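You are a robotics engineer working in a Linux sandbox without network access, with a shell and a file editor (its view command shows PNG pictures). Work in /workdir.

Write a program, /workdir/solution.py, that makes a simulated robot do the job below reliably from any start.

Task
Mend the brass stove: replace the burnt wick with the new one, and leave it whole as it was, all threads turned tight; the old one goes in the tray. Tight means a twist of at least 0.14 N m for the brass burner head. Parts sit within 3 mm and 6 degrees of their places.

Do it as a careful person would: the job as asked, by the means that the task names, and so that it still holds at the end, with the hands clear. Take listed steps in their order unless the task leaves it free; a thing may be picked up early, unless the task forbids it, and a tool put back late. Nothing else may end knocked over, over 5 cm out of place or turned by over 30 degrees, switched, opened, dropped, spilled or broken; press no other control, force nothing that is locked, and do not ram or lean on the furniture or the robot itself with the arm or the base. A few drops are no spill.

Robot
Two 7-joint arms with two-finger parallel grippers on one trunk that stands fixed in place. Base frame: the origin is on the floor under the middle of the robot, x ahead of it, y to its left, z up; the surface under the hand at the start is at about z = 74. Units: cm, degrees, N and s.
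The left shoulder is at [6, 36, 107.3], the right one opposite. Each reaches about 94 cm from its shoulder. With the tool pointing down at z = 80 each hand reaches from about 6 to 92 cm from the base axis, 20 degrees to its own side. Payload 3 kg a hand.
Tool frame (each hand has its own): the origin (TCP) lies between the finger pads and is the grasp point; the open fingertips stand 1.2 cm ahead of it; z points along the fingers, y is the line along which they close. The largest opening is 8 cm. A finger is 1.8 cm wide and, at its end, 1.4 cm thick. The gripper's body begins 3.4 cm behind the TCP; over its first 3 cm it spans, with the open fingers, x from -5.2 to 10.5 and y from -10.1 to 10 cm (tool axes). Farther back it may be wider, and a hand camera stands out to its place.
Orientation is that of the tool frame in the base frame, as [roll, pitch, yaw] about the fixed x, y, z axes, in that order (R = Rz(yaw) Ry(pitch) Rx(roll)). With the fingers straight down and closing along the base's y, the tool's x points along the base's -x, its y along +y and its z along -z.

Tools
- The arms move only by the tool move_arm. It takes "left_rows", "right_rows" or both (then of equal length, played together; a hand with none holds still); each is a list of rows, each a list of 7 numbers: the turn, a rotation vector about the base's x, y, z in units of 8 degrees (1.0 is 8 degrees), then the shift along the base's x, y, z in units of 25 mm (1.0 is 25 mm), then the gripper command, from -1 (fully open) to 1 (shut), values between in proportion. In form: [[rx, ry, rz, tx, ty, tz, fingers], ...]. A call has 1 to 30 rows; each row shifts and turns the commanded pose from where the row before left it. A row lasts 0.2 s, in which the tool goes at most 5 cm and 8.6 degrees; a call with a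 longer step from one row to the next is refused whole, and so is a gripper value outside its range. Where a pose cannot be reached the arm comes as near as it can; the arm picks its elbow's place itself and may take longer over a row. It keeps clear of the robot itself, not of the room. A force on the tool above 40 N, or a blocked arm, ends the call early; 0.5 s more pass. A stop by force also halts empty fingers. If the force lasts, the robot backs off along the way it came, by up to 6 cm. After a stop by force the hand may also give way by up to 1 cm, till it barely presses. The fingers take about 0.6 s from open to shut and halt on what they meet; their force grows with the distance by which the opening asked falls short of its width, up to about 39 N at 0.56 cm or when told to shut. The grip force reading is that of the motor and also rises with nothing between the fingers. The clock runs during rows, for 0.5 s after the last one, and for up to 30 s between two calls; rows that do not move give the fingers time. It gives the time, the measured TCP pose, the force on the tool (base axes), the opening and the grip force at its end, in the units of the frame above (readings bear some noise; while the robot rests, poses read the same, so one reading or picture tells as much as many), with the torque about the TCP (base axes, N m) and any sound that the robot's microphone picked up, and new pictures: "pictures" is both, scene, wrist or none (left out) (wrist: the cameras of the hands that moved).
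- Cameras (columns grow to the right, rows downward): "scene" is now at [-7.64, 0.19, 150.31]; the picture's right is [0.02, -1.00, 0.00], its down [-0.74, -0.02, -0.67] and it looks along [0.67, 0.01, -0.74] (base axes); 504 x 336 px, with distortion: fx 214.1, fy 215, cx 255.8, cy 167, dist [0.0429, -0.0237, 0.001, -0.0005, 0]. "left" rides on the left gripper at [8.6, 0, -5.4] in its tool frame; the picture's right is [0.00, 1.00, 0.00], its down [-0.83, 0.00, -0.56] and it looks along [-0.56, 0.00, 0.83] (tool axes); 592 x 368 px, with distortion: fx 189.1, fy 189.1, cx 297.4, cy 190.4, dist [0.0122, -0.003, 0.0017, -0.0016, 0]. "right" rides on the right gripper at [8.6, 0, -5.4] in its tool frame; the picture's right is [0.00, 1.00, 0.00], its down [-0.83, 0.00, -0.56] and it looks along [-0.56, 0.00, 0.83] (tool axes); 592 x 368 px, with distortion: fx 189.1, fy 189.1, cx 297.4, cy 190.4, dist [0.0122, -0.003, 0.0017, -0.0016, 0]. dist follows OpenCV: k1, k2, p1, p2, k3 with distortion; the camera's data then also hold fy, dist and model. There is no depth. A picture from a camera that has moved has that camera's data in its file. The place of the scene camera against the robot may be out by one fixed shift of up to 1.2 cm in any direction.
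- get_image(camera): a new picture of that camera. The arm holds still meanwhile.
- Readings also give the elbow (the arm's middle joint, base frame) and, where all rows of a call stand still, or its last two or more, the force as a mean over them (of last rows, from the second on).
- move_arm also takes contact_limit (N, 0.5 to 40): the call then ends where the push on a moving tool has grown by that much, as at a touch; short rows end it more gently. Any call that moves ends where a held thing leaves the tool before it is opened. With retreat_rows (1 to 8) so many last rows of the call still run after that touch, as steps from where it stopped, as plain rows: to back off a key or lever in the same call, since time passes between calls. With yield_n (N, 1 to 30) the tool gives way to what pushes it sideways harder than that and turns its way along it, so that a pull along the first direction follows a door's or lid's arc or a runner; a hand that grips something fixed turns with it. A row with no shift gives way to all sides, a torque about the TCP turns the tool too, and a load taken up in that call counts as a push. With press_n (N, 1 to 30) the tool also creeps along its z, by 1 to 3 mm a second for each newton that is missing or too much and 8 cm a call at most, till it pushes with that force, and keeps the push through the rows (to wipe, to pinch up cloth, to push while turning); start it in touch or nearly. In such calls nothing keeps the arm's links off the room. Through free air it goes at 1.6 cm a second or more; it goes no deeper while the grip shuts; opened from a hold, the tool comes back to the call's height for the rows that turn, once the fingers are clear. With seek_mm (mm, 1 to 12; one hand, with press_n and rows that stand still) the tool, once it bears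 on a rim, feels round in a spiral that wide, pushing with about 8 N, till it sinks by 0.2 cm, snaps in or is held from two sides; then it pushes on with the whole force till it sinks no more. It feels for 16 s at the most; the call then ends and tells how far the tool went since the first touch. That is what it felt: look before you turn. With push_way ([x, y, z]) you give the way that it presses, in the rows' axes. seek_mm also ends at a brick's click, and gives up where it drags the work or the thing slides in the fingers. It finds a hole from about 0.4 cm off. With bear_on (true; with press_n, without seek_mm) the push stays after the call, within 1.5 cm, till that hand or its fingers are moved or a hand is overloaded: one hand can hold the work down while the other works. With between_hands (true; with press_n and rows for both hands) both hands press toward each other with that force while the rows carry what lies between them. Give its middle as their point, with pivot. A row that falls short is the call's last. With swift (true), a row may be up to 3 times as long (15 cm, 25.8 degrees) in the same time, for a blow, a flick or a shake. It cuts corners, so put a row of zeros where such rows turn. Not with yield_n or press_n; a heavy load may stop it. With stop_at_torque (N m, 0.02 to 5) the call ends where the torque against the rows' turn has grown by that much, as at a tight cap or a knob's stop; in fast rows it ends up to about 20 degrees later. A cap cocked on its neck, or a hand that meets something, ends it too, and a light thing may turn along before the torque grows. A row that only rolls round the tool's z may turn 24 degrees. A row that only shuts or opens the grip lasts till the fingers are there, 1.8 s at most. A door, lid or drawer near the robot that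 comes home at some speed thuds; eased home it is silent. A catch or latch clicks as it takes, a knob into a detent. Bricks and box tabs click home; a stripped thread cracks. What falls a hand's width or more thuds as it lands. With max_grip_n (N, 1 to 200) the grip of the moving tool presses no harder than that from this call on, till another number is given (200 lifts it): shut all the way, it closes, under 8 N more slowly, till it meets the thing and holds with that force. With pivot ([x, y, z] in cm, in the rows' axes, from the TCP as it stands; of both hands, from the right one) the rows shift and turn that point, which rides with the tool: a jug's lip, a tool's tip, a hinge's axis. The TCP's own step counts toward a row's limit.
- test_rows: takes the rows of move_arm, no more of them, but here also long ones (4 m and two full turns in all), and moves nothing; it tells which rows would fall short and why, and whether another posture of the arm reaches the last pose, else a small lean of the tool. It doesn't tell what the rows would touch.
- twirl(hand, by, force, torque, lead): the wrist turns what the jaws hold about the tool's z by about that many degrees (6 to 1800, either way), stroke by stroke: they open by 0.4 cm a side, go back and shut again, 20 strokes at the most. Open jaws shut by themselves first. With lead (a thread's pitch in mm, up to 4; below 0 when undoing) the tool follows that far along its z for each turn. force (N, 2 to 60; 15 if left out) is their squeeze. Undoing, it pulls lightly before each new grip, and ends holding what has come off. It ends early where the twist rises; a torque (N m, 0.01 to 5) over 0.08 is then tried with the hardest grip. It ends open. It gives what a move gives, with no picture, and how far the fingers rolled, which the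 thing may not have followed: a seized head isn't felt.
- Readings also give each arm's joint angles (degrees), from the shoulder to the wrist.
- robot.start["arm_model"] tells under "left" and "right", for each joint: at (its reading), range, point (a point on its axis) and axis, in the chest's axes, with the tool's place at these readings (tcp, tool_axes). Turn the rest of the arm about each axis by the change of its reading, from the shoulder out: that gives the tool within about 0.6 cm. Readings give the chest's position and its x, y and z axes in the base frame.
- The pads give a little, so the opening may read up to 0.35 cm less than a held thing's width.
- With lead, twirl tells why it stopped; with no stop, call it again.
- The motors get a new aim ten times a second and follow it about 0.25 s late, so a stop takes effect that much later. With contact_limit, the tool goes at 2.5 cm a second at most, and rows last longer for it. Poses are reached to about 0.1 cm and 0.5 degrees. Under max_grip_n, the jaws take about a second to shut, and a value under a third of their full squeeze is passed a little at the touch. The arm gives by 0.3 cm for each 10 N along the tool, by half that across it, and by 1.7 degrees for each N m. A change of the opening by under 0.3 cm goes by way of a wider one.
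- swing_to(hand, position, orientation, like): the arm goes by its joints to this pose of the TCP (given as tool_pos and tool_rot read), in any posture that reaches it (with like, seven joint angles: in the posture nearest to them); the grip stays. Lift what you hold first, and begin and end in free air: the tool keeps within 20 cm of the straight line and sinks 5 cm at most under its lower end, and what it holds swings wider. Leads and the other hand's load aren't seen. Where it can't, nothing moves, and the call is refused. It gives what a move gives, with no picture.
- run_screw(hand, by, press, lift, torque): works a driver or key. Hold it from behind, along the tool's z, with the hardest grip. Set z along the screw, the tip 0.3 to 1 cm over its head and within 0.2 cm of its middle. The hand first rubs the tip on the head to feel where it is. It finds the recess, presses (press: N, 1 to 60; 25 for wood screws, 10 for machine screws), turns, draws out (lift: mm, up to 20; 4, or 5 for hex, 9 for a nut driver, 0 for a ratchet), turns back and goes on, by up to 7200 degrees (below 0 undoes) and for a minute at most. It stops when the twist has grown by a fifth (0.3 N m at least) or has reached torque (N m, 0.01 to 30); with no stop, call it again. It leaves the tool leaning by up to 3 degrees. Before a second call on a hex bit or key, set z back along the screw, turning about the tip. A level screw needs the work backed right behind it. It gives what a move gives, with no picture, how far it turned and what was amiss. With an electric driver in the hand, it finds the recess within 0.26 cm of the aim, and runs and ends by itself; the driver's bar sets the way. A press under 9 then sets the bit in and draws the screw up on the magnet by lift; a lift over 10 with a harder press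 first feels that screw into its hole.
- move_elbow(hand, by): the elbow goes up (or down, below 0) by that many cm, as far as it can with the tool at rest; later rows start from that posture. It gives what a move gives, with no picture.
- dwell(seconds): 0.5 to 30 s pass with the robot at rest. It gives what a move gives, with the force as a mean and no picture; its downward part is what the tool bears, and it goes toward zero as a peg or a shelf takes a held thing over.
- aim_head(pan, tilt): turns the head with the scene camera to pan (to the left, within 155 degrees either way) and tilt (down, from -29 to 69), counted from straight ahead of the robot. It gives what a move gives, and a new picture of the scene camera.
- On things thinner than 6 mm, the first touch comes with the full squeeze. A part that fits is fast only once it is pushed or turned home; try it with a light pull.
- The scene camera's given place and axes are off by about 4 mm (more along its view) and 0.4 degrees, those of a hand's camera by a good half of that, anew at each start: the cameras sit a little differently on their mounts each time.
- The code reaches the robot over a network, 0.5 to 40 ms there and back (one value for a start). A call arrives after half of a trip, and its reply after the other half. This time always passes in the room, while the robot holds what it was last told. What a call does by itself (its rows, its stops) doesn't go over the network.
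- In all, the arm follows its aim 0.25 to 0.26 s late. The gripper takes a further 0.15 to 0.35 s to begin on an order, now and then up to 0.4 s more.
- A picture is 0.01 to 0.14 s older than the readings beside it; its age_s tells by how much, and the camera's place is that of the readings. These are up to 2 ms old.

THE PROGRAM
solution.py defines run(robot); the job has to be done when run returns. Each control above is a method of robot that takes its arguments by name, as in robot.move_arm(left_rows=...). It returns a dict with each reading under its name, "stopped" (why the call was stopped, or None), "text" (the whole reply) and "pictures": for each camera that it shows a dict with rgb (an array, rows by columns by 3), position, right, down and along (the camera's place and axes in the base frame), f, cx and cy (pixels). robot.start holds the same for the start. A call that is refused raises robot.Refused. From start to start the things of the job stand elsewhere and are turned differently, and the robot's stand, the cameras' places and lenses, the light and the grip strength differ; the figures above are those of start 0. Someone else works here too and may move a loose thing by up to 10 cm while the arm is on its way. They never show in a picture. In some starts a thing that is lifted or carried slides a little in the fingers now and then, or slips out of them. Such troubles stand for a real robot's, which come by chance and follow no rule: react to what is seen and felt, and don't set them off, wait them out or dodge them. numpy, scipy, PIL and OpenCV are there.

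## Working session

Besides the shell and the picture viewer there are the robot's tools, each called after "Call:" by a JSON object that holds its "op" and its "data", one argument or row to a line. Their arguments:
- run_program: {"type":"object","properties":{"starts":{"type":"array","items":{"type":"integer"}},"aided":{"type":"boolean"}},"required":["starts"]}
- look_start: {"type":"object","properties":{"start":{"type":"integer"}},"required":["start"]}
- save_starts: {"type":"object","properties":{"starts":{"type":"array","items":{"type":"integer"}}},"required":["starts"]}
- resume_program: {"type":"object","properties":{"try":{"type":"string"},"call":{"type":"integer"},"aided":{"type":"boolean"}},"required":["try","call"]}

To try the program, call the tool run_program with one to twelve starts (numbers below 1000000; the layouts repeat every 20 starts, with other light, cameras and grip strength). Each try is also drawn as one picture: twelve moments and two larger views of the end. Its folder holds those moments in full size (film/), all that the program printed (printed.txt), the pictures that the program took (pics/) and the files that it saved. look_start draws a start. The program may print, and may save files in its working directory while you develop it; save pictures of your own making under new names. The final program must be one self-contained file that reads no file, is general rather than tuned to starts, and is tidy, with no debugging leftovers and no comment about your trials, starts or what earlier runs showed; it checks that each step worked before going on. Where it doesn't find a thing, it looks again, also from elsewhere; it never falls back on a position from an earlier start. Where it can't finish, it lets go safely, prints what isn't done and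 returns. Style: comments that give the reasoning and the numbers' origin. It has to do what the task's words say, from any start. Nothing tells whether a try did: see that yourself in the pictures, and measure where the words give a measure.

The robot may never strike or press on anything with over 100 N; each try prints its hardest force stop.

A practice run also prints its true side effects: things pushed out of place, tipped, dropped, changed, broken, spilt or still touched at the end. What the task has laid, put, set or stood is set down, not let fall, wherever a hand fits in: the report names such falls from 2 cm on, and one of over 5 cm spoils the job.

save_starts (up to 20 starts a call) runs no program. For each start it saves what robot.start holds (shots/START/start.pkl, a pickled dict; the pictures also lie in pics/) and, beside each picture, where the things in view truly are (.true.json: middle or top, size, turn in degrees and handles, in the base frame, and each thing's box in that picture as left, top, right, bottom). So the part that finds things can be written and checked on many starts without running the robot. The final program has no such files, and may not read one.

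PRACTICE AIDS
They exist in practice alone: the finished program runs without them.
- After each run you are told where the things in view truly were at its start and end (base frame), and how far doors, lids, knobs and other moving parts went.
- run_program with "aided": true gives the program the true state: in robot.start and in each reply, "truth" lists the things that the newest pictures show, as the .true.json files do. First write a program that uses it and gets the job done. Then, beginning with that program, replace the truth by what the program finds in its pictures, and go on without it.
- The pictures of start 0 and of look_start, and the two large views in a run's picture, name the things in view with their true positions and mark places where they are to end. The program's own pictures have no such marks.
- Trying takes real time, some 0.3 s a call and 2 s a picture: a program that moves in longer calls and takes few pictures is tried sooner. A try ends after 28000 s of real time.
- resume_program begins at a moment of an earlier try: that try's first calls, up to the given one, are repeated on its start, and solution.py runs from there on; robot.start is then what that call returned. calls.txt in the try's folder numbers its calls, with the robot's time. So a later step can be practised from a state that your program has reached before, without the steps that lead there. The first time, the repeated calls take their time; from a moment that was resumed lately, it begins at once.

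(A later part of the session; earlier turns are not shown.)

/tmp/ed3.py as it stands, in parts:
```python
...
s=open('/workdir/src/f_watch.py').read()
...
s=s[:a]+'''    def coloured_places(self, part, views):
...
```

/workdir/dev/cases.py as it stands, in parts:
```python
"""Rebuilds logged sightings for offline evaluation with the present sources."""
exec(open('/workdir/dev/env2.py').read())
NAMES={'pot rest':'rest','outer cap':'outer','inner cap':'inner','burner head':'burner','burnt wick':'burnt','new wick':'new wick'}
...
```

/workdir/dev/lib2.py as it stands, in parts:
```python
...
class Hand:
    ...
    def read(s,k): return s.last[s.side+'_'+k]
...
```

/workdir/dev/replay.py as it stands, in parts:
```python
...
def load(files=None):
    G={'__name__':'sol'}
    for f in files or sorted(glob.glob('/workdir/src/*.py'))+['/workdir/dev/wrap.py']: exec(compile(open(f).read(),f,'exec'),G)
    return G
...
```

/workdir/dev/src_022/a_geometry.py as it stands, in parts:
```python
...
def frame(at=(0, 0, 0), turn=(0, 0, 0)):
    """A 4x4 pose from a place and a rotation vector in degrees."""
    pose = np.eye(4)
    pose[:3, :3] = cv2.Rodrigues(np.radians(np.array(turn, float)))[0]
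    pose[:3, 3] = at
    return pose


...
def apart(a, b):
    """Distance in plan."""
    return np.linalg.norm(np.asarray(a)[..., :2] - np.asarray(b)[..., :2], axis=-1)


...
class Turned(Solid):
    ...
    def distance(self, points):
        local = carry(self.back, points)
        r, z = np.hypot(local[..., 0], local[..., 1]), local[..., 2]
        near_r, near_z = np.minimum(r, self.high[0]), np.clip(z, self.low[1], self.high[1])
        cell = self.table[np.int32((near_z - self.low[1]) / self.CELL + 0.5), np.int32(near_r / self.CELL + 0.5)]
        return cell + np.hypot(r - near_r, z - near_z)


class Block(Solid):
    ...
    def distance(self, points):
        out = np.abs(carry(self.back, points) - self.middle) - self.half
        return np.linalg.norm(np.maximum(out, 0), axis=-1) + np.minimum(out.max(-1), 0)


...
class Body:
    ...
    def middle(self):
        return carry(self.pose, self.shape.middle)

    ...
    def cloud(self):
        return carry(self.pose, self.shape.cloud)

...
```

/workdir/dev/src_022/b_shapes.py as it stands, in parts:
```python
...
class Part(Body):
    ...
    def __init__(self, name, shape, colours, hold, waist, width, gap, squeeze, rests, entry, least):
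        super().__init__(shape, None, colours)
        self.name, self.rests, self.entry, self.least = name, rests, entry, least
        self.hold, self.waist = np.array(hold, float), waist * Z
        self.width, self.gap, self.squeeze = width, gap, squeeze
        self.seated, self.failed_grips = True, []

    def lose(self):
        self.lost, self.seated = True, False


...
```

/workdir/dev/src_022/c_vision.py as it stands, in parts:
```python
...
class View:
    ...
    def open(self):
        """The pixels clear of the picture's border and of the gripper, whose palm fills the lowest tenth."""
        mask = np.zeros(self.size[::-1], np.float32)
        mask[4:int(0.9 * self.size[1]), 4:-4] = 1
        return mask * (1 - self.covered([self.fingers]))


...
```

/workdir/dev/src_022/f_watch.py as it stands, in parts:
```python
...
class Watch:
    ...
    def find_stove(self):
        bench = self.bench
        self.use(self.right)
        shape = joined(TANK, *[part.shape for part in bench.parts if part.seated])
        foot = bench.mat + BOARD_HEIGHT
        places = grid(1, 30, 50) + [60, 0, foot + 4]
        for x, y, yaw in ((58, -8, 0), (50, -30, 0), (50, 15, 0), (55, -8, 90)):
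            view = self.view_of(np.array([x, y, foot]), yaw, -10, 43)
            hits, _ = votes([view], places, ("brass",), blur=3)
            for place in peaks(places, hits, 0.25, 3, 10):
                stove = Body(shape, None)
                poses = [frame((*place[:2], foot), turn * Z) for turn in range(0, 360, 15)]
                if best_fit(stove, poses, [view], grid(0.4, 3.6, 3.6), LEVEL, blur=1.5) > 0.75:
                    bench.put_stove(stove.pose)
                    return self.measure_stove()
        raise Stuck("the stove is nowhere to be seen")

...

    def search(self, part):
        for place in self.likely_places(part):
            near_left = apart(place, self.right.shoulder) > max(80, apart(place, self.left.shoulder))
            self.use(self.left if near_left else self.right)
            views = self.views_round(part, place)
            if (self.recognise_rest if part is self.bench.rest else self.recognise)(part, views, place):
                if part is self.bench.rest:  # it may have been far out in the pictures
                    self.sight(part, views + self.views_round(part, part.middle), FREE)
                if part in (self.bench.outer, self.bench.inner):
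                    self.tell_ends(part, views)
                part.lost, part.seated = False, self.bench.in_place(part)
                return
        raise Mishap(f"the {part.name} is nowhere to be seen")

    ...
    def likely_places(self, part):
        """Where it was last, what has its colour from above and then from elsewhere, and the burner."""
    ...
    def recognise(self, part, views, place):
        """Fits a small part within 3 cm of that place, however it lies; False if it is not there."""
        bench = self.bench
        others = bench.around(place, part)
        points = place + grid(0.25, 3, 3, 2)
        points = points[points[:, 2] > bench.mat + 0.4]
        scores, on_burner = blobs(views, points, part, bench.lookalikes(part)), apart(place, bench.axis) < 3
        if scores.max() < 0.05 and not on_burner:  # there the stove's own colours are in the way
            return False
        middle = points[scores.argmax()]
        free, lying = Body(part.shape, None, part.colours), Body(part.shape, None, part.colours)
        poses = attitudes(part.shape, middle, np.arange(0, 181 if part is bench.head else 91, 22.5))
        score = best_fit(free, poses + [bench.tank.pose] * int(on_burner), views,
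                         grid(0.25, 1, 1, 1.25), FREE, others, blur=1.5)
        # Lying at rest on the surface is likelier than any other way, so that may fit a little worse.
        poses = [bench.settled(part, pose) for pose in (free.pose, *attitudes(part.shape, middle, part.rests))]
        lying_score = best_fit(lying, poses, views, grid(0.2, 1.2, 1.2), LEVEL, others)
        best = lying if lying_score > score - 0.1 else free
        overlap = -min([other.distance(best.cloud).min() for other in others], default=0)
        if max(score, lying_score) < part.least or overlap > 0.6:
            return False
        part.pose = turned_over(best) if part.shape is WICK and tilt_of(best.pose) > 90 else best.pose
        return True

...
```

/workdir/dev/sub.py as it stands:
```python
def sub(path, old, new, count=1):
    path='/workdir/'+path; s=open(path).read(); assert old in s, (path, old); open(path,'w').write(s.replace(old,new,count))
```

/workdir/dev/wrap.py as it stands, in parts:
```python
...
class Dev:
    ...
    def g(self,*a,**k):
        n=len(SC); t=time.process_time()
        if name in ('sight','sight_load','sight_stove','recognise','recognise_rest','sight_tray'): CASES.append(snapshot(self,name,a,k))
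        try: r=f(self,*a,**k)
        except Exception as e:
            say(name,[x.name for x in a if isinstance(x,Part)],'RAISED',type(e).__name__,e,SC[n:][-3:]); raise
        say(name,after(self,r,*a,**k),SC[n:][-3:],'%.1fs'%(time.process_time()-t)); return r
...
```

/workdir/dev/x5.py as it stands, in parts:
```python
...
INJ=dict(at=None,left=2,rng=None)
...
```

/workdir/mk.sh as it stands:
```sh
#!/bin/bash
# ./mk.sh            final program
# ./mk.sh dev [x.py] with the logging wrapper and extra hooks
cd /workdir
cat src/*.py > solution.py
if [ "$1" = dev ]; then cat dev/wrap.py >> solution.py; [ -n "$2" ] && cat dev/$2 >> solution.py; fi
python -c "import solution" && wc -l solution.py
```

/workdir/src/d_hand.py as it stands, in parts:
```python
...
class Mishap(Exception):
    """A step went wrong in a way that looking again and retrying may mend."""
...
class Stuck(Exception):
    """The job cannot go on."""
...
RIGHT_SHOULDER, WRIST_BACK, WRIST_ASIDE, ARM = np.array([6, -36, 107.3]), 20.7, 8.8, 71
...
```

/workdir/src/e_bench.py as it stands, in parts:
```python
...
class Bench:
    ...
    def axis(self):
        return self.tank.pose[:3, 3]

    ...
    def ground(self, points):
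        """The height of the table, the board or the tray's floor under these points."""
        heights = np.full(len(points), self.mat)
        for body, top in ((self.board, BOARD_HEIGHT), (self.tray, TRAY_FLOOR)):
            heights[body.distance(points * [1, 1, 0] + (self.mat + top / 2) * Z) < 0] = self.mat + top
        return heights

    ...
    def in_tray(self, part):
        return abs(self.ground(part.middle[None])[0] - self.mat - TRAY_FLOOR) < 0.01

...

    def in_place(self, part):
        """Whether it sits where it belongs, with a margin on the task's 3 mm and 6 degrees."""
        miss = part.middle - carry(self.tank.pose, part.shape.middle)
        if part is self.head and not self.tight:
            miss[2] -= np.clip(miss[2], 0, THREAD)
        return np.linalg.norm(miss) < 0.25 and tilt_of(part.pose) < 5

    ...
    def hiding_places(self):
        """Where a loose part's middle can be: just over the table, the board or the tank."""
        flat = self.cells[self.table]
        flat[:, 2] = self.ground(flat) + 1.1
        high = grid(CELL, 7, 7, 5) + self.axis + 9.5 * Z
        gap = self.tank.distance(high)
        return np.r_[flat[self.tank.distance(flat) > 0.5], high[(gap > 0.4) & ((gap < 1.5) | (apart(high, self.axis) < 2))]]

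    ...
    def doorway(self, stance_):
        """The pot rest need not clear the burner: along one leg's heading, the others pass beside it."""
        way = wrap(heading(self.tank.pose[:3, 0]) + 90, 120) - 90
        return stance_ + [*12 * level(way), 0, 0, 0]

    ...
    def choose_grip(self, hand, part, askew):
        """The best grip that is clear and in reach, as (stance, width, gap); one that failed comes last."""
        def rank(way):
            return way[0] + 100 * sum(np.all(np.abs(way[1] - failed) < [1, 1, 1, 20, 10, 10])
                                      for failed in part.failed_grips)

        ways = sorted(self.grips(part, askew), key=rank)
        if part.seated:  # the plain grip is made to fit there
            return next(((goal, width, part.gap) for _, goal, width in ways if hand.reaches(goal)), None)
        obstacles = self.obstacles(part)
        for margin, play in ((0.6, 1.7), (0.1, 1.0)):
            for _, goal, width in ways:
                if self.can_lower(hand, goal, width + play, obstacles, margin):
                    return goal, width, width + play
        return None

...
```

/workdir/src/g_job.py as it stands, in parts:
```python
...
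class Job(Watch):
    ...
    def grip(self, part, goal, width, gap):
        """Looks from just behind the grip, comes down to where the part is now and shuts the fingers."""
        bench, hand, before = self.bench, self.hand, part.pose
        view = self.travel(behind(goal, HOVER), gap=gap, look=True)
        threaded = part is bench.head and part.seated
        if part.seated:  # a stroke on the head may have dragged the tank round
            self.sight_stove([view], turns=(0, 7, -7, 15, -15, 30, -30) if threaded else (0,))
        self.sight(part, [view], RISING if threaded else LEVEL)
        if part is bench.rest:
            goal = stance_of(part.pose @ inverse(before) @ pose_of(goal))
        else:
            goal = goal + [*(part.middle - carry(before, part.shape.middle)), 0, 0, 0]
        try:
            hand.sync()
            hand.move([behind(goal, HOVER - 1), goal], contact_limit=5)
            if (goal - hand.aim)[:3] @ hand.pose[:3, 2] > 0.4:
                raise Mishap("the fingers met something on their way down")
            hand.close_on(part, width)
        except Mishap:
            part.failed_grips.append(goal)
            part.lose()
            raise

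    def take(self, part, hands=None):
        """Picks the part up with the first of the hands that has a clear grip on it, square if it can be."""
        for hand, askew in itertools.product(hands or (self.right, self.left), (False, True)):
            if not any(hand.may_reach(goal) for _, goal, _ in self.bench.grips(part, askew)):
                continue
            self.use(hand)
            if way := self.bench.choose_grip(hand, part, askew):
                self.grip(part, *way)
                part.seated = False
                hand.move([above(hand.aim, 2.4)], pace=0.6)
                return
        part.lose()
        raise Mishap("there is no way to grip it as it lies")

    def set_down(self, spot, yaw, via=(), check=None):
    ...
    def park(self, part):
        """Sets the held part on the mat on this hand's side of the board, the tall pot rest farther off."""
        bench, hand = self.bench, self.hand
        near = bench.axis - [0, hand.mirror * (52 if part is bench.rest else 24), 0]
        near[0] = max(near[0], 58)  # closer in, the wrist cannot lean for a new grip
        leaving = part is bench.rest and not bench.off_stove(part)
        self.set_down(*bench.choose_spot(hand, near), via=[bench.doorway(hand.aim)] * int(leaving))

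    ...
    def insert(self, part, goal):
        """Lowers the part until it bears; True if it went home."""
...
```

```bash
cd /workdir && cat > dev/slips.py <<'E'
import sys,glob,pickle,re,numpy as np,os
for d in sorted(sum([glob.glob(f'/workdir/runs/{a}*') for a in sys.argv[1:]],[])):
    if not os.path.exists(d+'/trace.txt'): continue
    L=open(d+'/trace.txt').read().split('\n'); log=pickle.load(open(d+'/log.pkl','rb')); log=[l for l in log if not isinstance(l[2],str)]
    for i,l in enumerate(L):
        if 'RAISED Mishap it slipped' in l and not any('INJECTED' in x for x in L[i-2:i]) and not 'slipped' in L[i-1]:
            n=int(l.split()[0][1:]); g=[x for x in L[:i] if ' grip ' in x][-1]; gn=int(g.split()[0][1:])
            p0=np.array(log[gn][2]['right_tool_pos']); p1=np.array(log[n][2]['right_tool_pos'])
            f=next((x for x in L[i:] if 'recognise' in x and ' True ' in x),'')
            print(d.split('/')[-1],' '.join(l.split()[2:5])[:28],'from',p0.round(0),'moved',(p1-p0).round(1),'dt %.1f'%(log[n][2]['time']-log[gn][2]['time']),'| found',re.sub(r'.*True \(array','',f)[:36])
E
python dev/slips.py 011 012 013 017 018 021 023; ls -d runs/01[1-8]* runs/021* | wc -l
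```

```text
017_start6 put_on ['outer cap'] from [ 61. -26.  76.] moved [-0.   8.   8.9] dt 3.4 | found ([ 60.83, -25.71,  75.49]), 179, 'ER
018_start6 take_off ['burner head'] from [61. -2. 87.] moved [  9.8 -24.2  -8.4] dt 6.2 | found ([ 70.33, -25.82,  75.77]), 0, 'ERR 
018_start6 put_on ['pot rest'] from [ 63. -54.  87.] moved [-1.7 12.   4.5] dt 3.6 | found 
018_start8 put_on ['burner head'] from [ 71. -36.  76.] moved [-0.   0.   2.4] dt 2.2 | found ([ 70.6 , -35.76,  75.81]), 0, 'ERR 
018_start8 put_on ['outer cap'] from [ 60. -36.  76.] moved [-0.  -0.   2.4] dt 2.1 | found ([ 60.41, -36.03,  75.45]), 0, 'ERR 
021_start14 discard ['burnt wick'] from [ 56. -12.  84.] moved [0.  0.  2.5] dt 1.8 | found ([ 55.88, -11.39,  82.74]), 12, 'ERR
34
```

```bash
cd /workdir && grep -h " recognise " runs/01[78]*/trace.txt runs/02*/trace.txt | grep -v "False  \[\]" | sed -E 's/^#[0-9]+ t[0-9]+ recognise //; s/near \[[^]]*\]//; s/\(array\(\[[^]]*\]\), //' | sort | awk '{$NF=""; print}' | cut -c1-110 | grep -v "^new wick  *True" ; grep -h " recognise new" runs/02*/trace.txt | awk '{print $(NF-2),$(NF-1)}' | tr '\n' ' '
```

```text
burner head True 0, 'ERR [ 0.01 -0.01 0.01] tilt 0.0/0') [1.49, 1.48] 
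burner head True 0, 'ERR [ 0.03 -0.02 -0.03] tilt 0.0/0') [1.51, 1.43] 
burner head True 0, 'ERR [-0. 0.02 -0.04] tilt 0.0/0') [1.45, 1.45] 
burner head True 0, 'ERR [-0. 0.04 0.01] tilt 0.0/0') [1.44, 1.44] 
burner head True 143, 'ERR [-0.04 0.04 0.06] tilt 143.0/143') [1.58, 1.58] 
burner head True 46, 'ERR [-0.06 -0.03 0.07] tilt 46.0/47') [1.54, 1.52] 
burnt wick True 0, 'ERR [ 0.03 0.06 -0.03] tilt 0.0/0') [1.76, 1.77] 
burnt wick True 11, 'ERR [0.04 0.05 0.1 ] tilt 11.3/0') [1.72, 0.0] 
burnt wick True 12, 'ERR [-0.02 0.11 0.14] tilt 11.8/0') [1.67, 0.0] 
burnt wick True 2, 'ERR [0.04 0.04 0.03] tilt 1.6/0') [1.84, 0.0] 
inner cap True 0, 'ERR [ 0.02 -0.07 -0.07] tilt 0.0/0') [1.45, 1.42] 
inner cap True 0, 'ERR [-0.03 -0.04 -0.07] tilt 0.0/0') [1.68, 1.71] 
inner cap True 1, 'ERR [ 0.02 -0.01 0.03] tilt 0.6/0') [1.8, 0.0] 
new wick False [0.24] 
new wick False [0.29] 
new wick False [0.29] 
new wick False [0.29] 
new wick False [0.32] 
new wick False [0.32] 
new wick False [0.34] 
new wick False [0.35] 
new wick False [0.36] 
new wick False [0.37] 
new wick False [0.37] 
new wick False [0.37] 
new wick False [0.37] 
new wick False [0.39] 
new wick False [0.39] 
new wick False [0.39] 
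new wick False [0.39] 
new wick False [0.39] 
new wick False [0.41] 
new wick False [0.41] 
new wick False [0.41] 
new wick False [0.43] 
new wick False [0.44] 
new wick False [0.44] 
new wick False [0.45] 
new wick False [0.45] 
new wick False [0.45] 
new wick False [0.46] 
new wick False [0.49] 
new wick False [0.4] 
new wick False [0.4] 
new wick False [0.4] 
new wick False [0.4] 
new wick False [0.4] 
new wick False [0.51] 
new wick False [0.53] 
new wick False [0.54] 
new wick False [0.5] 
new wick False [0.69] 
new wick False [0.99, 0.98] 
new wick False [1.01, 0.89] 
new wick False [1.05, 1.06] 
new wick False [1.2, 0.93] 
outer cap False [0.62, 0.62] 
outer cap False [0.64, 0.76] 
outer cap False [0.75, 0.68] 
outer cap False [0.89, 1.2] 
outer cap False [0.92, 0.96] 
outer cap False [1.19, 1.34] 
outer cap True 0, 'ERR [ 0.01 -0.03 0.05] tilt 0.0/0') [1.98, 2.0] 
outer cap True 1, 'ERR [-0.05 0.02 -0.07] tilt 1.2/0') [1.98, 0.0] 
outer cap True 179, 'ERR [ 0.03 -0.01 0.09] tilt 179.5/0') [1.99, 1.45] 
outer cap True 179, 'ERR [-0.04 0.02 0.09] tilt 179.2/180') [1.83, 1.5] 
outer cap True 2, 'ERR [-0.02 0.03 -0.09] tilt 1.7/0') [1.84, 0.0] 
outer cap True 39, 'ERR [80.89 19.25 73.35] tilt 39.2/90') [1.32, 1.14] 
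outer cap True 39, 'ERR [81.16 19.18 73.13] tilt 39.0/90') [1.39, 1.08] 
outer cap True 39, 'ERR [81.18 19.14 73.16] tilt 39.1/90') [1.38, 1.05] 
outer cap True 41, 'ERR [81.21 19.07 73.03] tilt 41.4/90') [1.39, 1.27] 
outer cap True 41, 'ERR [81.27 19.1 72.95] tilt 40.6/90') [1.43, 1.24] 
outer cap True 42, 'ERR [77.92 21.46 75.78] tilt 41.6/90') [1.49, 0.58] 
outer cap True 67, 'ERR [80.76 18.83 74. ] tilt 67.2/90') [1.28, 1.05] 
outer cap True 86, 'ERR [41.46 10.44 71.69] tilt 86.3/90') [1.2, 0.7] 
outer cap True 90, 'ERR [-0.01 -0. -0.07] tilt 90.0/90') [1.59, 1.58] 
outer cap True 90, 'ERR [81.08 18.04 74.06] tilt 90.0/90') [1.27, 1.25] 
outer cap True 90, 'ERR [81.17 17.96 74.06] tilt 90.0/90') [1.36, 1.28] 
outer cap True 90, 'ERR [81.17 17.97 74.06] tilt 90.0/90') [1.33, 1.27] 
outer cap True 90, 'ERR [81.36 17.83 74.06] tilt 90.0/90') [1.33, 1.32] 
outer cap True 90, 'ERR [90.45 32.38 74.03] tilt 90.0/90') [1.03, 1.0] 
outer cap True 90, 'ERR [90.72 34.61 74.03] tilt 90.0/90') [1.11, 1.15] 
outer cap True 90, 'ERR [91.06 34.18 74.03] tilt 90.0/90') [1.39, 1.43] 
outer cap True 90, 'ERR [91.07 34.36 74.03] tilt 90.0/90') [1.31, 1.45] 
outer cap True 90, 'ERR [91.1 34.15 74.03] tilt 90.0/90') [1.21, 1.4] 
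outer cap True 90, 'ERR [91.1 34.23 74.03] tilt 90.0/90') [1.23, 1.4] 
outer cap True 90, 'ERR [91.43 34. 74.03] tilt 90.0/90') [1.43, 1.45] 
outer cap True 90, 'ERR [91.46 33.92 74.03] tilt 90.0/90') [1.08, 1.45] 
outer cap True 90, 'ERR [91.69 33.79 74.03] tilt 90.0/90') [1.36, 1.45] 
outer cap True 90, 'ERR [91.69 33.83 74.03] tilt 90.0/90') [1.28, 1.44] 
outer cap True 90, 'ERR [91.78 33.74 74.03] tilt 90.0/90') [1.26, 1.45] 
[2.11, 2.13] [2.09, 1.29] [2.09, 2.07] [2.02, 2.0] [2.05, 2.06] [2.11, 2.12] [2.11, 2.1] [2.15, 2.16] [2.06, 2.08] [2.14, 1.09] [1.2, 0.93] [2.07, 1.44] [2.08, 1.19] [2.11, 1.33] [2.09, 2.09] [2.12, 2.13] [2.11, 1.3] [2.07, 2.07] [2.09, 2.12] [2.11, 2.13] [2.08, 2.08] [2.06, 2.09] [2.11, 2.12] [2.13, 2.14] [2.1, 2.13] [2.08, 2.13] [2.11, 2.14] [2.1, 2.11] [2.11, 2.13] 
```

```bash
cd /workdir && sed -n 25,40p runs/023_start22/trace.txt | cut -c1-200; echo; grep -A16 INJECTED runs/023_start20/trace.txt | cut -c1-200; echo;  grep -A7 INJECTED runs/023_start24/trace.txt | cut -c1-200
```

```text
#111 t268 recognise outer cap near [65.86  3.24 76.62] False  [0.62, 0.62] 7.5s
#127 t308 recognise outer cap near [63.51  4.52 76.31] False  [0.64, 0.76] 10.2s
#133 t331 recognise outer cap near [67.51  4.52 76.31] False  [0.89, 1.2] 8.9s
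#149 t376 recognise outer cap near [63.01  4.52 76.31] False  [0.75, 0.68] 10.8s
#158 t410 recognise outer cap near [103.01  15.52  75.11] True (array([102.32,  14.26,  77.58]), 42, 'ERR [77.92 21.46 75.78] tilt 41.6/90') [1.49, 0.58] 2.1s
#158 t410 search ======== outer cap [0.68, 1.49, 0.58] 43.8s
#162 t428 sight_stove [65.51 -1.98 75.21] yaw -0.0 ERR [-0.02  0.02] -0.0 [1.25] 0.5s
#162 t428 sight inner cap [65.5  -1.99 87.48] ERR [ 0.    0.01 -0.02] tilt 0.0/0 [1.47] 0.1s
#165 t433 grip inner cap at [65.34 -1.92 88.27  0.1  -0.1  -0.  ] F[ 1.  -0.1  0.6] T[-0.03  0.   -0.04] op 2.20 [1.25, 1.47] 0.7s
#168 t438 sight_load inner cap in hand [-0.16 -0.   -0.04] [ 0. -0.  0.] ERR [ 0.   -0.01 -0.03] tilt 0.1/0 [1.02, 1.06] 0.4s
#172 t445 sight inner cap [ 65.47 -25.89  75.08] ERR [ 0.07  0.01 -0.02] tilt 0.0/0 [1.72] 0.1s
#172 t445 take_off ======== inner cap [1.02, 1.06, 1.72] 2.2s
#176 t462 sight_stove [65.5  -2.01 75.21] yaw 0.3 ERR [-0.03 -0.01] 0.3 [1.31] 1.3s
#176 t462 sight burner head [65.5  -2.01 86.22] ERR [-0.   -0.01  0.02] tilt 0.0/0 [1.61] 0.1s
#179 t469 grip burner head at [ 65.42  -2.08  86.45 -71.8   -0.1   -0.3 ] F[-1.4 -0.2 -0.7] T[-0.04  0.02  0.02] op 4.33 [1.31, 1.61] 1.5s
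#179 t469 grip_head rise 0.00 [1.31, 1.61] 1.5s

#145 t330 INJECTED DROP burnt wick [59.7, 2.17, 83.51]
#145 t330 discard ['burnt wick'] RAISED Mishap it slipped out of the fingers [1.19, 1.71]
#152 t340 recognise burnt wick near [59.62  2.16 76.34] True (array([60.03, -1.84, 75.77]), 0, 'ERR [ 0.03  0.06 -0.03] tilt 0.0/0') [1.76, 1.77] 5.7s
#152 t340 search ======== burnt wick [1.76, 1.77] 6.1s
#155 t357 sight burnt wick [60.05 -1.91 75.77] ERR [ 0.05 -0.01 -0.03] tilt 0.0/0 [1.68] 0.1s
#158 t362 grip burnt wick at [ 60.05  -2.01  76.93 -74.88   0.3   -6.8 ] F[-0.6 -0.3 -0.4] T[-0.02  0.02  0.05] op 3.71 [1.68] 0.3s
#160 t368 sight_tray  [] 0.0s
#160 t368 sight_load burnt wick in hand [ 0.11 -0.    0.04] [-0.   6.8 -0. ] ERR [ 0.09  0.   -0.09] tilt 0.5/0 [1.75, 1.76] 0.5s
#164 t374 sight burnt wick [58.99 16.   74.97] ERR [-0.01  0.   -0.03] tilt 0.0/0 [1.67] 0.1s
#164 t374 discard ======== burnt wick [1.75, 1.76, 1.67] 3.8s
#166 t380 sight new wick [ 48.93 -31.18  75.47] ERR [ 0.03  0.02 -0.03] tilt 34.8/34 [2.33] 0.1s
#169 t385 grip new wick at [ 48.94 -31.24  75.38  62.5   -0.     0.1 ] F[-0.3  0.   0.2] T[0.   0.02 0.  ] op 3.70 [2.33] 0.4s
#172 t389 sight_load new wick in hand [ 0.58  0.   -1.  ] [  0.   -34.94   0.  ] ERR [ 0.05 -0.02  0.01] tilt 0.2/1 [1.95, 2.0] 0.3s
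#176 t395 sight new wick [ 68.43 -39.95  74.57] ERR [ 0.03  0.05 -0.03] tilt 0.0/0 [2.34] 0.1s
#176 t395 put_on ======== new wick [1.95, 2.0, 2.34] 1.1s
#178 t399 sight new wick [ 68.46 -39.95  74.57] ERR [ 0.06  0.05 -0.03] tilt 0.0/0 [1.97] 0.1s
#181 t404 grip new wick at [ 68.44 -40.    75.56   0.1   -0.1   -0.3 ] F[ 0.5 -0.3  0.3] T[-0.04 -0.01 -0.03] op 3.73 [1.97] 0.2s
#185 t409 INJECTED DROP new wick [64.91, -27.27, 83.19]
#185 t409 put_on ['new wick'] RAISED Mishap it slipped out of the fingers [1.97]
#192 t419 recognise new wick near [ 64.93 -27.27  76.34] False  [1.2, 0.93] 4.9s
#208 t456 recognise new wick near [ 66.01 -31.99  75.07] True (array([ 66.15, -31.79,  75.36]), 30, 'ERR [ 0.05  0.01 -0.04] tilt 30.4/30') [2.07, 1.44] 4.5s
#208 t456 search ======== new wick [0.93, 2.07, 1.44] 10.8s
#210 t464 sight new wick [ 66.14 -31.75  75.36] ERR [ 0.04  0.05 -0.04] tilt 30.4/30 [2.31] 0.1s
#211 t466 grip ['new wick'] RAISED Mishap the fingers met something on their way down [2.31]
#211 t466 put_on ['new wick'] RAISED Mishap the fingers met something on their way down [2.31]
#218 t478 recognise new wick near [ 66.14 -31.75  75.14] True (array([ 66.14, -31.79,  75.41]), 31, 'ERR [0.04 0.01 0.01] tilt 31.0/30') [2.08, 1.19] 4.5s
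#218 t478 search ======== new wick [2.08, 1.19] 4.9s
#220 t487 sight new wick [ 66.12 -31.76  75.41] ERR [0.02 0.04 0.01] tilt 31.0/30 [2.23] 0.1s
#223 t492 grip new wick at [ 66.15 -31.77  76.43  88.62   0.3   -7.  ] F[0.6 0.6 0.1] T[ 0.01 -0.02  0.  ] op 3.71 [2.23] 0.2s
#226 t498 sight_load new wick in hand [0.56 0.   0.01] [  0.   -23.99  -0.  ] ERR [ 0.07  0.01 -0.  ] tilt 0.1/1 [2.18, 2.21] 0.3s
#230 t504 sight new wick [ 68.59 -39.91  74.57] ERR [-0.01 -0.01 -0.03] tilt 0.0/0 [2.22] 0.1s
#230 t504 put_on ======== new wick [2.18, 2.21, 2.22] 1.0s
#232 t507 sight new wick [ 68.61 -39.93  74.57] ERR [ 0.01 -0.03 -0.03] tilt 0.0/0 [1.95] 0.1s
#235 t511 grip new wick at [ 68.63 -39.88  75.64   0.4    0.1   -0.1 ] F[ 0.2  0.7 -0.1] T[0.02 0.02 0.01] op 3.69 [1.95] 0.1s

#68 t156 INJECTED DROP inner cap [63.43, -32.67, 82.16]
#68 t156 take_off ['inner cap'] RAISED Mishap it slipped out of the fingers [1.19, 1.42]
#74 t166 recognise inner cap near [ 63.43 -32.67  74.88] True (array([ 62.52, -29.67,  76.23]), 0, 'ERR [ 0.02 -0.07 -0.07] tilt 0.0/0') [1.45, 1.42] 4.3s
#74 t166 search ======== inner cap [1.45, 1.42] 4.6s
#76 t178 sight_stove [ 55.51 -12.02  75.15] yaw -0.1 ERR [-0.02 -0.02] -0.1 [1.23] 1.5s
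#76 t178 sight burner head [ 55.51 -12.02  86.18] ERR [ 0.01 -0.02 -0.02] tilt 0.0/0 [1.52] 0.1s
#79 t184 grip burner head at [ 55.52 -12.01  86.35 -72.2    0.1    0.3 ] F[0.  1.2 0.6] T[-0.03  0.01  0.02] op 4.35 [1.23, 1.52] 1.9s
#79 t184 grip_head rise 0.02 [1.23, 1.52] 1.9s
--
#177 t399 INJECTED DROP burner head [65.65, -33.16, 81.58]
#177 t399 put_on ['burner head'] RAISED Mishap it slipped out of the fingers [1.57]
#184 t410 recognise burner head near [ 65.65 -33.16  75.32] True (array([ 66.4 , -35.58,  75.76]), 0, 'ERR [-0.    0.02 -0.04] tilt 0.0/0') [1.45, 1.45] 11.9s
#184 t410 search ======== burner head [1.45, 1.45] 12.3s
#186 t428 sight burner head [ 66.49 -35.6   75.76] ERR [ 0.09  0.   -0.04] tilt 0.0/0 [1.55] 0.2s
#189 t433 grip burner head at [ 66.48 -35.63  76.04  -0.1   -0.    -0.1 ] F[-0.5 -0.5 -0.8] T[ 0.01 -0.01  0.03] op 4.35 [1.55] 0.3s
#192 t440 sight_load burner head in hand [-0.01 -0.   -0.01] [-0.   0.1  0. ] ERR [-0.11 -0.03 -0.03] tilt 0.0/0 [1.31, 1.37] 0.6s
#192 t440 sight_stove [ 55.91 -11.6   75.15] yaw 1.4 ERR [-0.22  0.07] -0.6 [1.27] 0.4s
```

```bash
cd /workdir && cat > /tmp/e8.py <<'E'
import sys; sys.path.insert(0,'/workdir/dev')
from sub import sub
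sub('src/b_shapes.py','''        self.seated, self.failed_grips = True, []
''','''        self.seated, self.failed_grips = True, []
        self.dead_ends = []  # places where it seemed to lie but could not be gripped
''')
sub('src/e_bench.py','''        flat = self.cells[self.table]
        flat[:, 2] = self.ground(flat) + 1.1
''','''        flat = self.cells[self.table]
        flat = flat[apart(np.abs(flat), np.abs(RIGHT_SHOULDER)) < 88]  # as far as a leaning hand gets
        flat[:, 2] = self.ground(flat) + 1.1
''')
sub('src/e_bench.py','''    def in_place(self, part):''','''    def loose_besides(self, part):
        return [other for other in self.parts if other is not part and not other.seated and not self.in_tray(other)]

    def neighbour(self, part):
        """A loose part near enough to keep the fingers from that one or, like the pot rest, the housing."""
        return next((other for other in self.loose_besides(part)
                     if apart(other.cloud, part.middle).min() < (13 if other is self.rest else 4.5)), None)

    def in_place(self, part):''')
sub('src/e_bench.py','''        obstacles = self.obstacles(part)
        # One that is not yet upright''','''        for other in self.loose_besides(part) if part is self.rest else ():
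            spots = spots[apart(spots, other.middle) > half + 14]
        obstacles = self.obstacles(part)
        # One that is not yet upright''')
sub('src/f_watch.py','''        overlap = -min([other.distance(best.cloud).min() for other in others], default=0)
        if max(score, lying_score) < part.least or overlap > 0.6:
            return False
''','''        overlap = -np.min([best.cloud[:, 2] - bench.ground(best.cloud), *[other.distance(best.cloud) for other in others]])
        ruled_out = sum(apart(best.middle, end) < 2 for end in part.dead_ends) > 1
        if max(score, lying_score) < part.least or overlap > 0.6 or ruled_out:
            return False
''')
sub('src/f_watch.py','''    def search(self, part):
        for place in self.likely_places(part):
''','''    def search(self, part):
        """Goes round the likely places, three times at the most."""
        for place in (place for _ in range(3) for place in self.likely_places(part)):
''')
sub('src/f_watch.py','''        raise Mishap(f"the {part.name} is nowhere to be seen")''','''        raise Stuck(f"the {part.name} is not to be found within reach")''')
sub('src/g_job.py','''    def take(self, part, hands=None):
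''','''    def take(self, part, hands=None, may_clear=True):
''')
sub('src/g_job.py','''        part.lose()
        raise Mishap("there is no way to grip it as it lies")
''','''        if may_clear and (other := self.bench.neighbour(part)):
            self.take(other, may_clear=False)
            self.park(other)
            raise Mishap(f"the {other.name} had to be moved first")
        part.dead_ends.append(part.middle)
        part.lose()
        raise Mishap(f"there is no way to grip the {part.name} as it lies")
''')
E
python /tmp/e8.py && ./mk.sh && cat dev/x4.py && grep -n "new wick" runs/023_start25/trace.txt | head -8 | cut -c1-200
```

```text
1749 solution.py


def run(robot):
    global DEV
    DEV=Dev(robot); DEV.loud=False
    try:
        job=restored(DEV); job.hand.gap=job.hand.opening
        job.work()
    except Exception: print(traceback.format_exc()[-1500:])
    finally:
        pickle.dump(DEV.log,open('log.pkl','wb')); pickle.dump(CASES,open('cases.pkl','wb')); open('trace.txt','w').write('\n'.join(LINES)+'\n')
        print('time',DEV.time)
4:#33 t80 recognise new wick near [ 68.   -42.49  75.09] True (array([ 68.19, -42.32,  74.59]), 0, 'ERR [-0.01 -0.02 -0.01] tilt 0.0/0') [2.07, 2.07] 5.7s
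5:#33 t80 search ======== new wick [2.07, 2.07] 6.1s
71:#158 t377 put_on ['new wick'] RAISED Mishap there is no way to grip it as it lies []
72:#164 t398 recognise new wick near [ 68.19 -42.32  75.15] True (array([ 68.19, -42.33,  74.59]), 0, 'ERR [-0.01 -0.03 -0.01] tilt 0.0/0') [2.09, 2.12] 4.5s
73:#164 t398 search ======== new wick [2.09, 2.12] 4.9s
74:#164 t398 put_on ['new wick'] RAISED Mishap there is no way to grip it as it lies []
75:#170 t423 recognise new wick near [ 68.19 -42.33  75.15] True (array([ 68.2 , -42.33,  74.59]), 0, 'ERR [ 0.   -0.03 -0.01] tilt 0.0/0') [2.11, 2.13] 6.2s
76:#170 t423 search ======== new wick [2.11, 2.13] 6.7s
```

```bash
cd /workdir && python - <<'E'
import sys; sys.path.insert(0,'/workdir/dev')
from sub import sub
sub('src/f_watch.py','''        overlap = -np.min([best.cloud[:, 2] - bench.ground(best.cloud), *[other.distance(best.cloud) for other in others]])
''','''        overlap = -min(best.foot - bench.mat, *[other.distance(best.cloud).min() for other in (bench.board, *others)])
''')
E
python dev/mkresume.py 023_start25 164 x4.py && sed -n '160,168p' runs/023_start25/calls.txt
```

```text
160 390.9 s move_arm
161 390.9 s test_rows
162 394.4 s move_arm
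163 394.4 s test_rows
164 397.8 s move_arm
165 410.9 s test_rows
166 416.3 s move_arm
167 416.4 s test_rows
168 419.8 s move_arm
```

Call:
{"op": "resume_program", "data": {
  "try": "023_start25",
  "call": 164,
  "aided": true
}}

```text
start 25: the program ran to its end; ended at 930 s after 247 calls; force stops 2, the hardest at 45 N; side effects: ps tank was pushed out of place; picture: runs/024_start25/film.png
truly, at the start (base frame, cm): new wick middle [68.2, -42.3, 74.6], turned -85.0 degrees; drilled outer cap middle [70.5, -17.0, 87.9], turned -90.0 degrees; three legged pot rest middle [70.6, -17.0, 84.6], turned -90.0 degrees; brass burner head middle [70.5, -17.0, 86.2], turned -90.0 degrees; burnt wick middle [70.5, -17.0, 82.6], turned -90.0 degrees; scrap tray top [63.3, 10.4, 74.4], turned -73.0 degrees; tray middle [63.3, 10.4, 75.3], turned -73.0 degrees; brass stove tank middle [69.7, -17.0, 80.1], turned -90.0 degrees; brass stove project board middle [69.5, -19.0, 75.0], turned -90.0 degrees
truly, at the end (base frame, cm): new wick middle [78.5, -47.0, 74.6], turned 51.0 degrees; small inner cap middle [79.2, 3.7, 86.5], turned -150.0 degrees; drilled outer cap middle [61.5, -45.6, 75.4], turned -90.0 degrees; three legged pot rest middle [62.4, -60.8, 80.1], turned -37.0 degrees; brass burner head middle [79.2, 3.8, 85.2], turned -138.0 degrees; burnt wick middle [79.4, 4.0, 81.6], turned -137.0 degrees; scrap tray top [63.0, 10.0, 74.4], turned -76.0 degrees; brass stove tank middle [78.9, 4.6, 79.2], turned -138.0 degrees; tray middle [63.0, 10.0, 75.3], turned -76.0 degrees; red lead middle [88.2, 7.8, 74.3]; brass stove project board middle [70.3, -22.7, 75.0], turned -93.0 degrees; grey lead middle [88.4, 20.0, 74.2]; red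 plug middle [99.3, 3.1, 74.6], turned -97.0 degrees; red plug middle [100.2, 9.0, 74.6], turned -90.0 degrees; grey plug middle [100.1, 17.0, 74.5], turned -90.0 degrees; yellow lead middle [88.3, 34.0, 74.3]
Trying to put on the new wick: the pot rest is not where it was
Trying to put on the new wick: the fingers met something on their way down
Trying to put on the new wick: the stove is not where it was
Trying to park the new wick: something is in the way where it was to go
Trying to find stove: the stove is not where it was
Trying to find stove: the stove is not where it was
Trying to find stove: the stove is not where it was
Trying to find stove: the stove is not where it was
Trying to find stove: the stove is not where it was
Trying to find stove: the stove is not where it was
Trying to find stove: the stove is not where it was
Trying to find stove: the stove is not where it was
Trying to find stove: the stove is not where it was
Trying to find stove: the stove is not where it was
Trying to find stove: the stove is not where it was
Trying to find stove: the stove is not where it was
Traceback (most recent call last):
  File "solution.py", line 1866, in run
    job.work()
    ~~~~~~~~^^
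  File "solution.py", line 1450, in work
    raise Stuck(f"{TRIES} tries to {title} failed")
<run_path>.Stuck: 12 tries to find stove failed

time 929.9
```

```bash
cd /workdir && head -12 runs/024_start25/trace.txt | cut -c1-220; echo; head -8 runs/024_start25/calls.txt; grep -n -i "force\|stop" runs/024_start25/calls.txt | head; python - <<'E'
import pickle
L=pickle.load(open('/workdir/runs/024_start25/log.pkl','rb'))
r=L[0][2]; print(r.get('time'))
for t in r.get('truth') or []: print(t['name'],t.get('centre'))
for i,(n,k,r) in enumerate(L):
    if not isinstance(r,str) and r.get('stopped'): print(i,n,r['stopped'][:150])
E
```

```text
#7 t408 recognise new wick near [ 68.19 -42.32  75.15] True (array([ 68.21, -42.32,  74.59]), 0, 'ERR [ 0.01 -0.02 -0.01] tilt 0.0/0') [2.13, 2.13] 7.1s
#7 t408 search ======== new wick [2.13, 2.13] 7.6s
#9 t431 sight ['pot rest'] RAISED Mishap the pot rest is not where it was [0.08]
#9 t431 grip ['pot rest'] RAISED Mishap the pot rest is not where it was [0.08]
#9 t431 put_on ['new wick'] RAISED Mishap the pot rest is not where it was [0.08]
#16 t441 recognise_rest pot rest near [ 69.3  -44.01  79.91] True (array([ 62.38, -60.78,  80.13]), 'ERR [-0.02  0.02  0.03] tilt 82.6/83') [1.44] 8.8s
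#22 t462 sight pot rest [ 62.37 -60.84  80.12] ERR [-0.03 -0.04  0.02] tilt 83.0/83 [1.37] 5.8s
#22 t462 search ======== pot rest [1.44, 1.37] 15.1s
#24 t476 sight new wick [ 68.21 -42.34  74.59] ERR [ 0.01 -0.04 -0.01] tilt 0.0/0 [1.98] 0.1s
#25 t478 grip ['new wick'] RAISED Mishap the fingers met something on their way down [1.98]
#25 t478 put_on ['new wick'] RAISED Mishap the fingers met something on their way down [1.98]
#32 t489 recognise new wick near [ 68.21 -42.34  75.15] True (array([ 68.19, -42.33,  74.59]), 0, 'ERR [-0.01 -0.03 -0.01] tilt 0.0/0') [2.03, 2.06] 4.3s

1 3.8 s move_arm
2 4.0 s test_rows
3 7.6 s move_arm
4 14.6 s test_rows
5 17.5 s move_arm
6 17.6 s test_rows
7 20.9 s move_arm
8 21.0 s test_rows
394.5
new wick [68.2, -42.3, 74.6]
drilled outer cap [61.5, -45.6, 75.4]
three legged pot rest [62.4, -60.8, 80.1]
brass burner head [79.2, 3.8, 85.2]
burnt wick [79.4, 4.0, 81.6]
scrap tray None
brass stove project board [70.3, -22.7, 75.0]
brass stove leaflet [106.8, -36.8, 87.3]
brass stove tank [78.9, 4.6, 79.2]
25 move_arm stopped in row 3 (right hand): the force on the tool changed by as much as was asked; the commanded pose now lies on the row's line, as far along as t
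44 move_arm stopped in row 4 (right hand): the force on the tool changed by as much as was asked; the commanded pose now lies on the row's line, as far along as t
45 move_arm stopped in row 3 (right hand): the force on the tool changed by as much as was asked; the commanded pose now lies on the row's line, as far along as t
49 move_arm stopped in row 9 (right hand): the force on the tool changed by as much as was asked; the commanded pose now lies on the row's line, as far along as t
```

View /workdir/runs/024_start25/film.png

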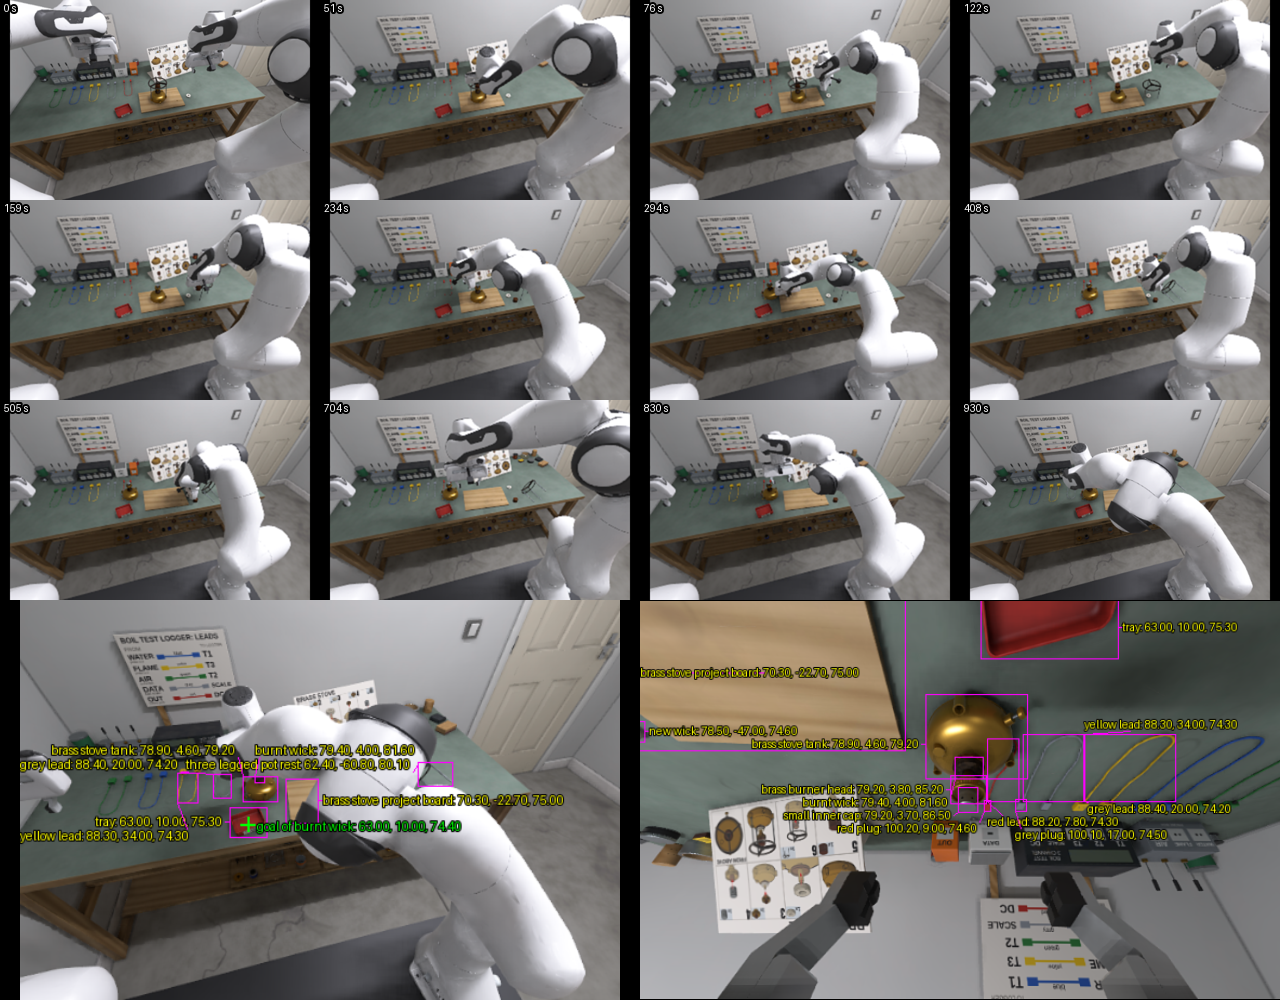

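```bash
cd /workdir && python - <<'E'
import sys; sys.path.insert(0,'/workdir/dev')
from sub import sub
sub('src/f_watch.py','''                poses = [frame((*place[:2], foot), turn * Z) for turn in range(0, 360, 15)]
''','''                height = foot if bench.board.lost else bench.ground(place[None])[0]
                poses = [frame((*place[:2], height), turn * Z) for turn in range(0, 360, 15)]
''')
E
cat dev/x5.py > dev/x6.py && cat >> dev/x6.py <<'E'

# ---- practice only: where the new wick lies on the mat, the pot rest is first stood right over it
_park=Job.park; ONCE=[]
def park(s,part):
    b=s.bench
    if part is b.rest and not ONCE and b.fresh.middle[2]<b.mat+0.7 and b.axis[0]>68:
        ONCE.append(1); INJ['at']=None; print('(rest stood over the wick)')
        return s.set_down(np.r_[b.fresh.middle[:2]+[0,-3],b.mat],0,via=[b.doorway(s.hand.aim)])
    return _park(s,part)
park.__name__='park'; Job.park=park
E
./mk.sh dev x6.py
```

```text
1887 solution.py
```

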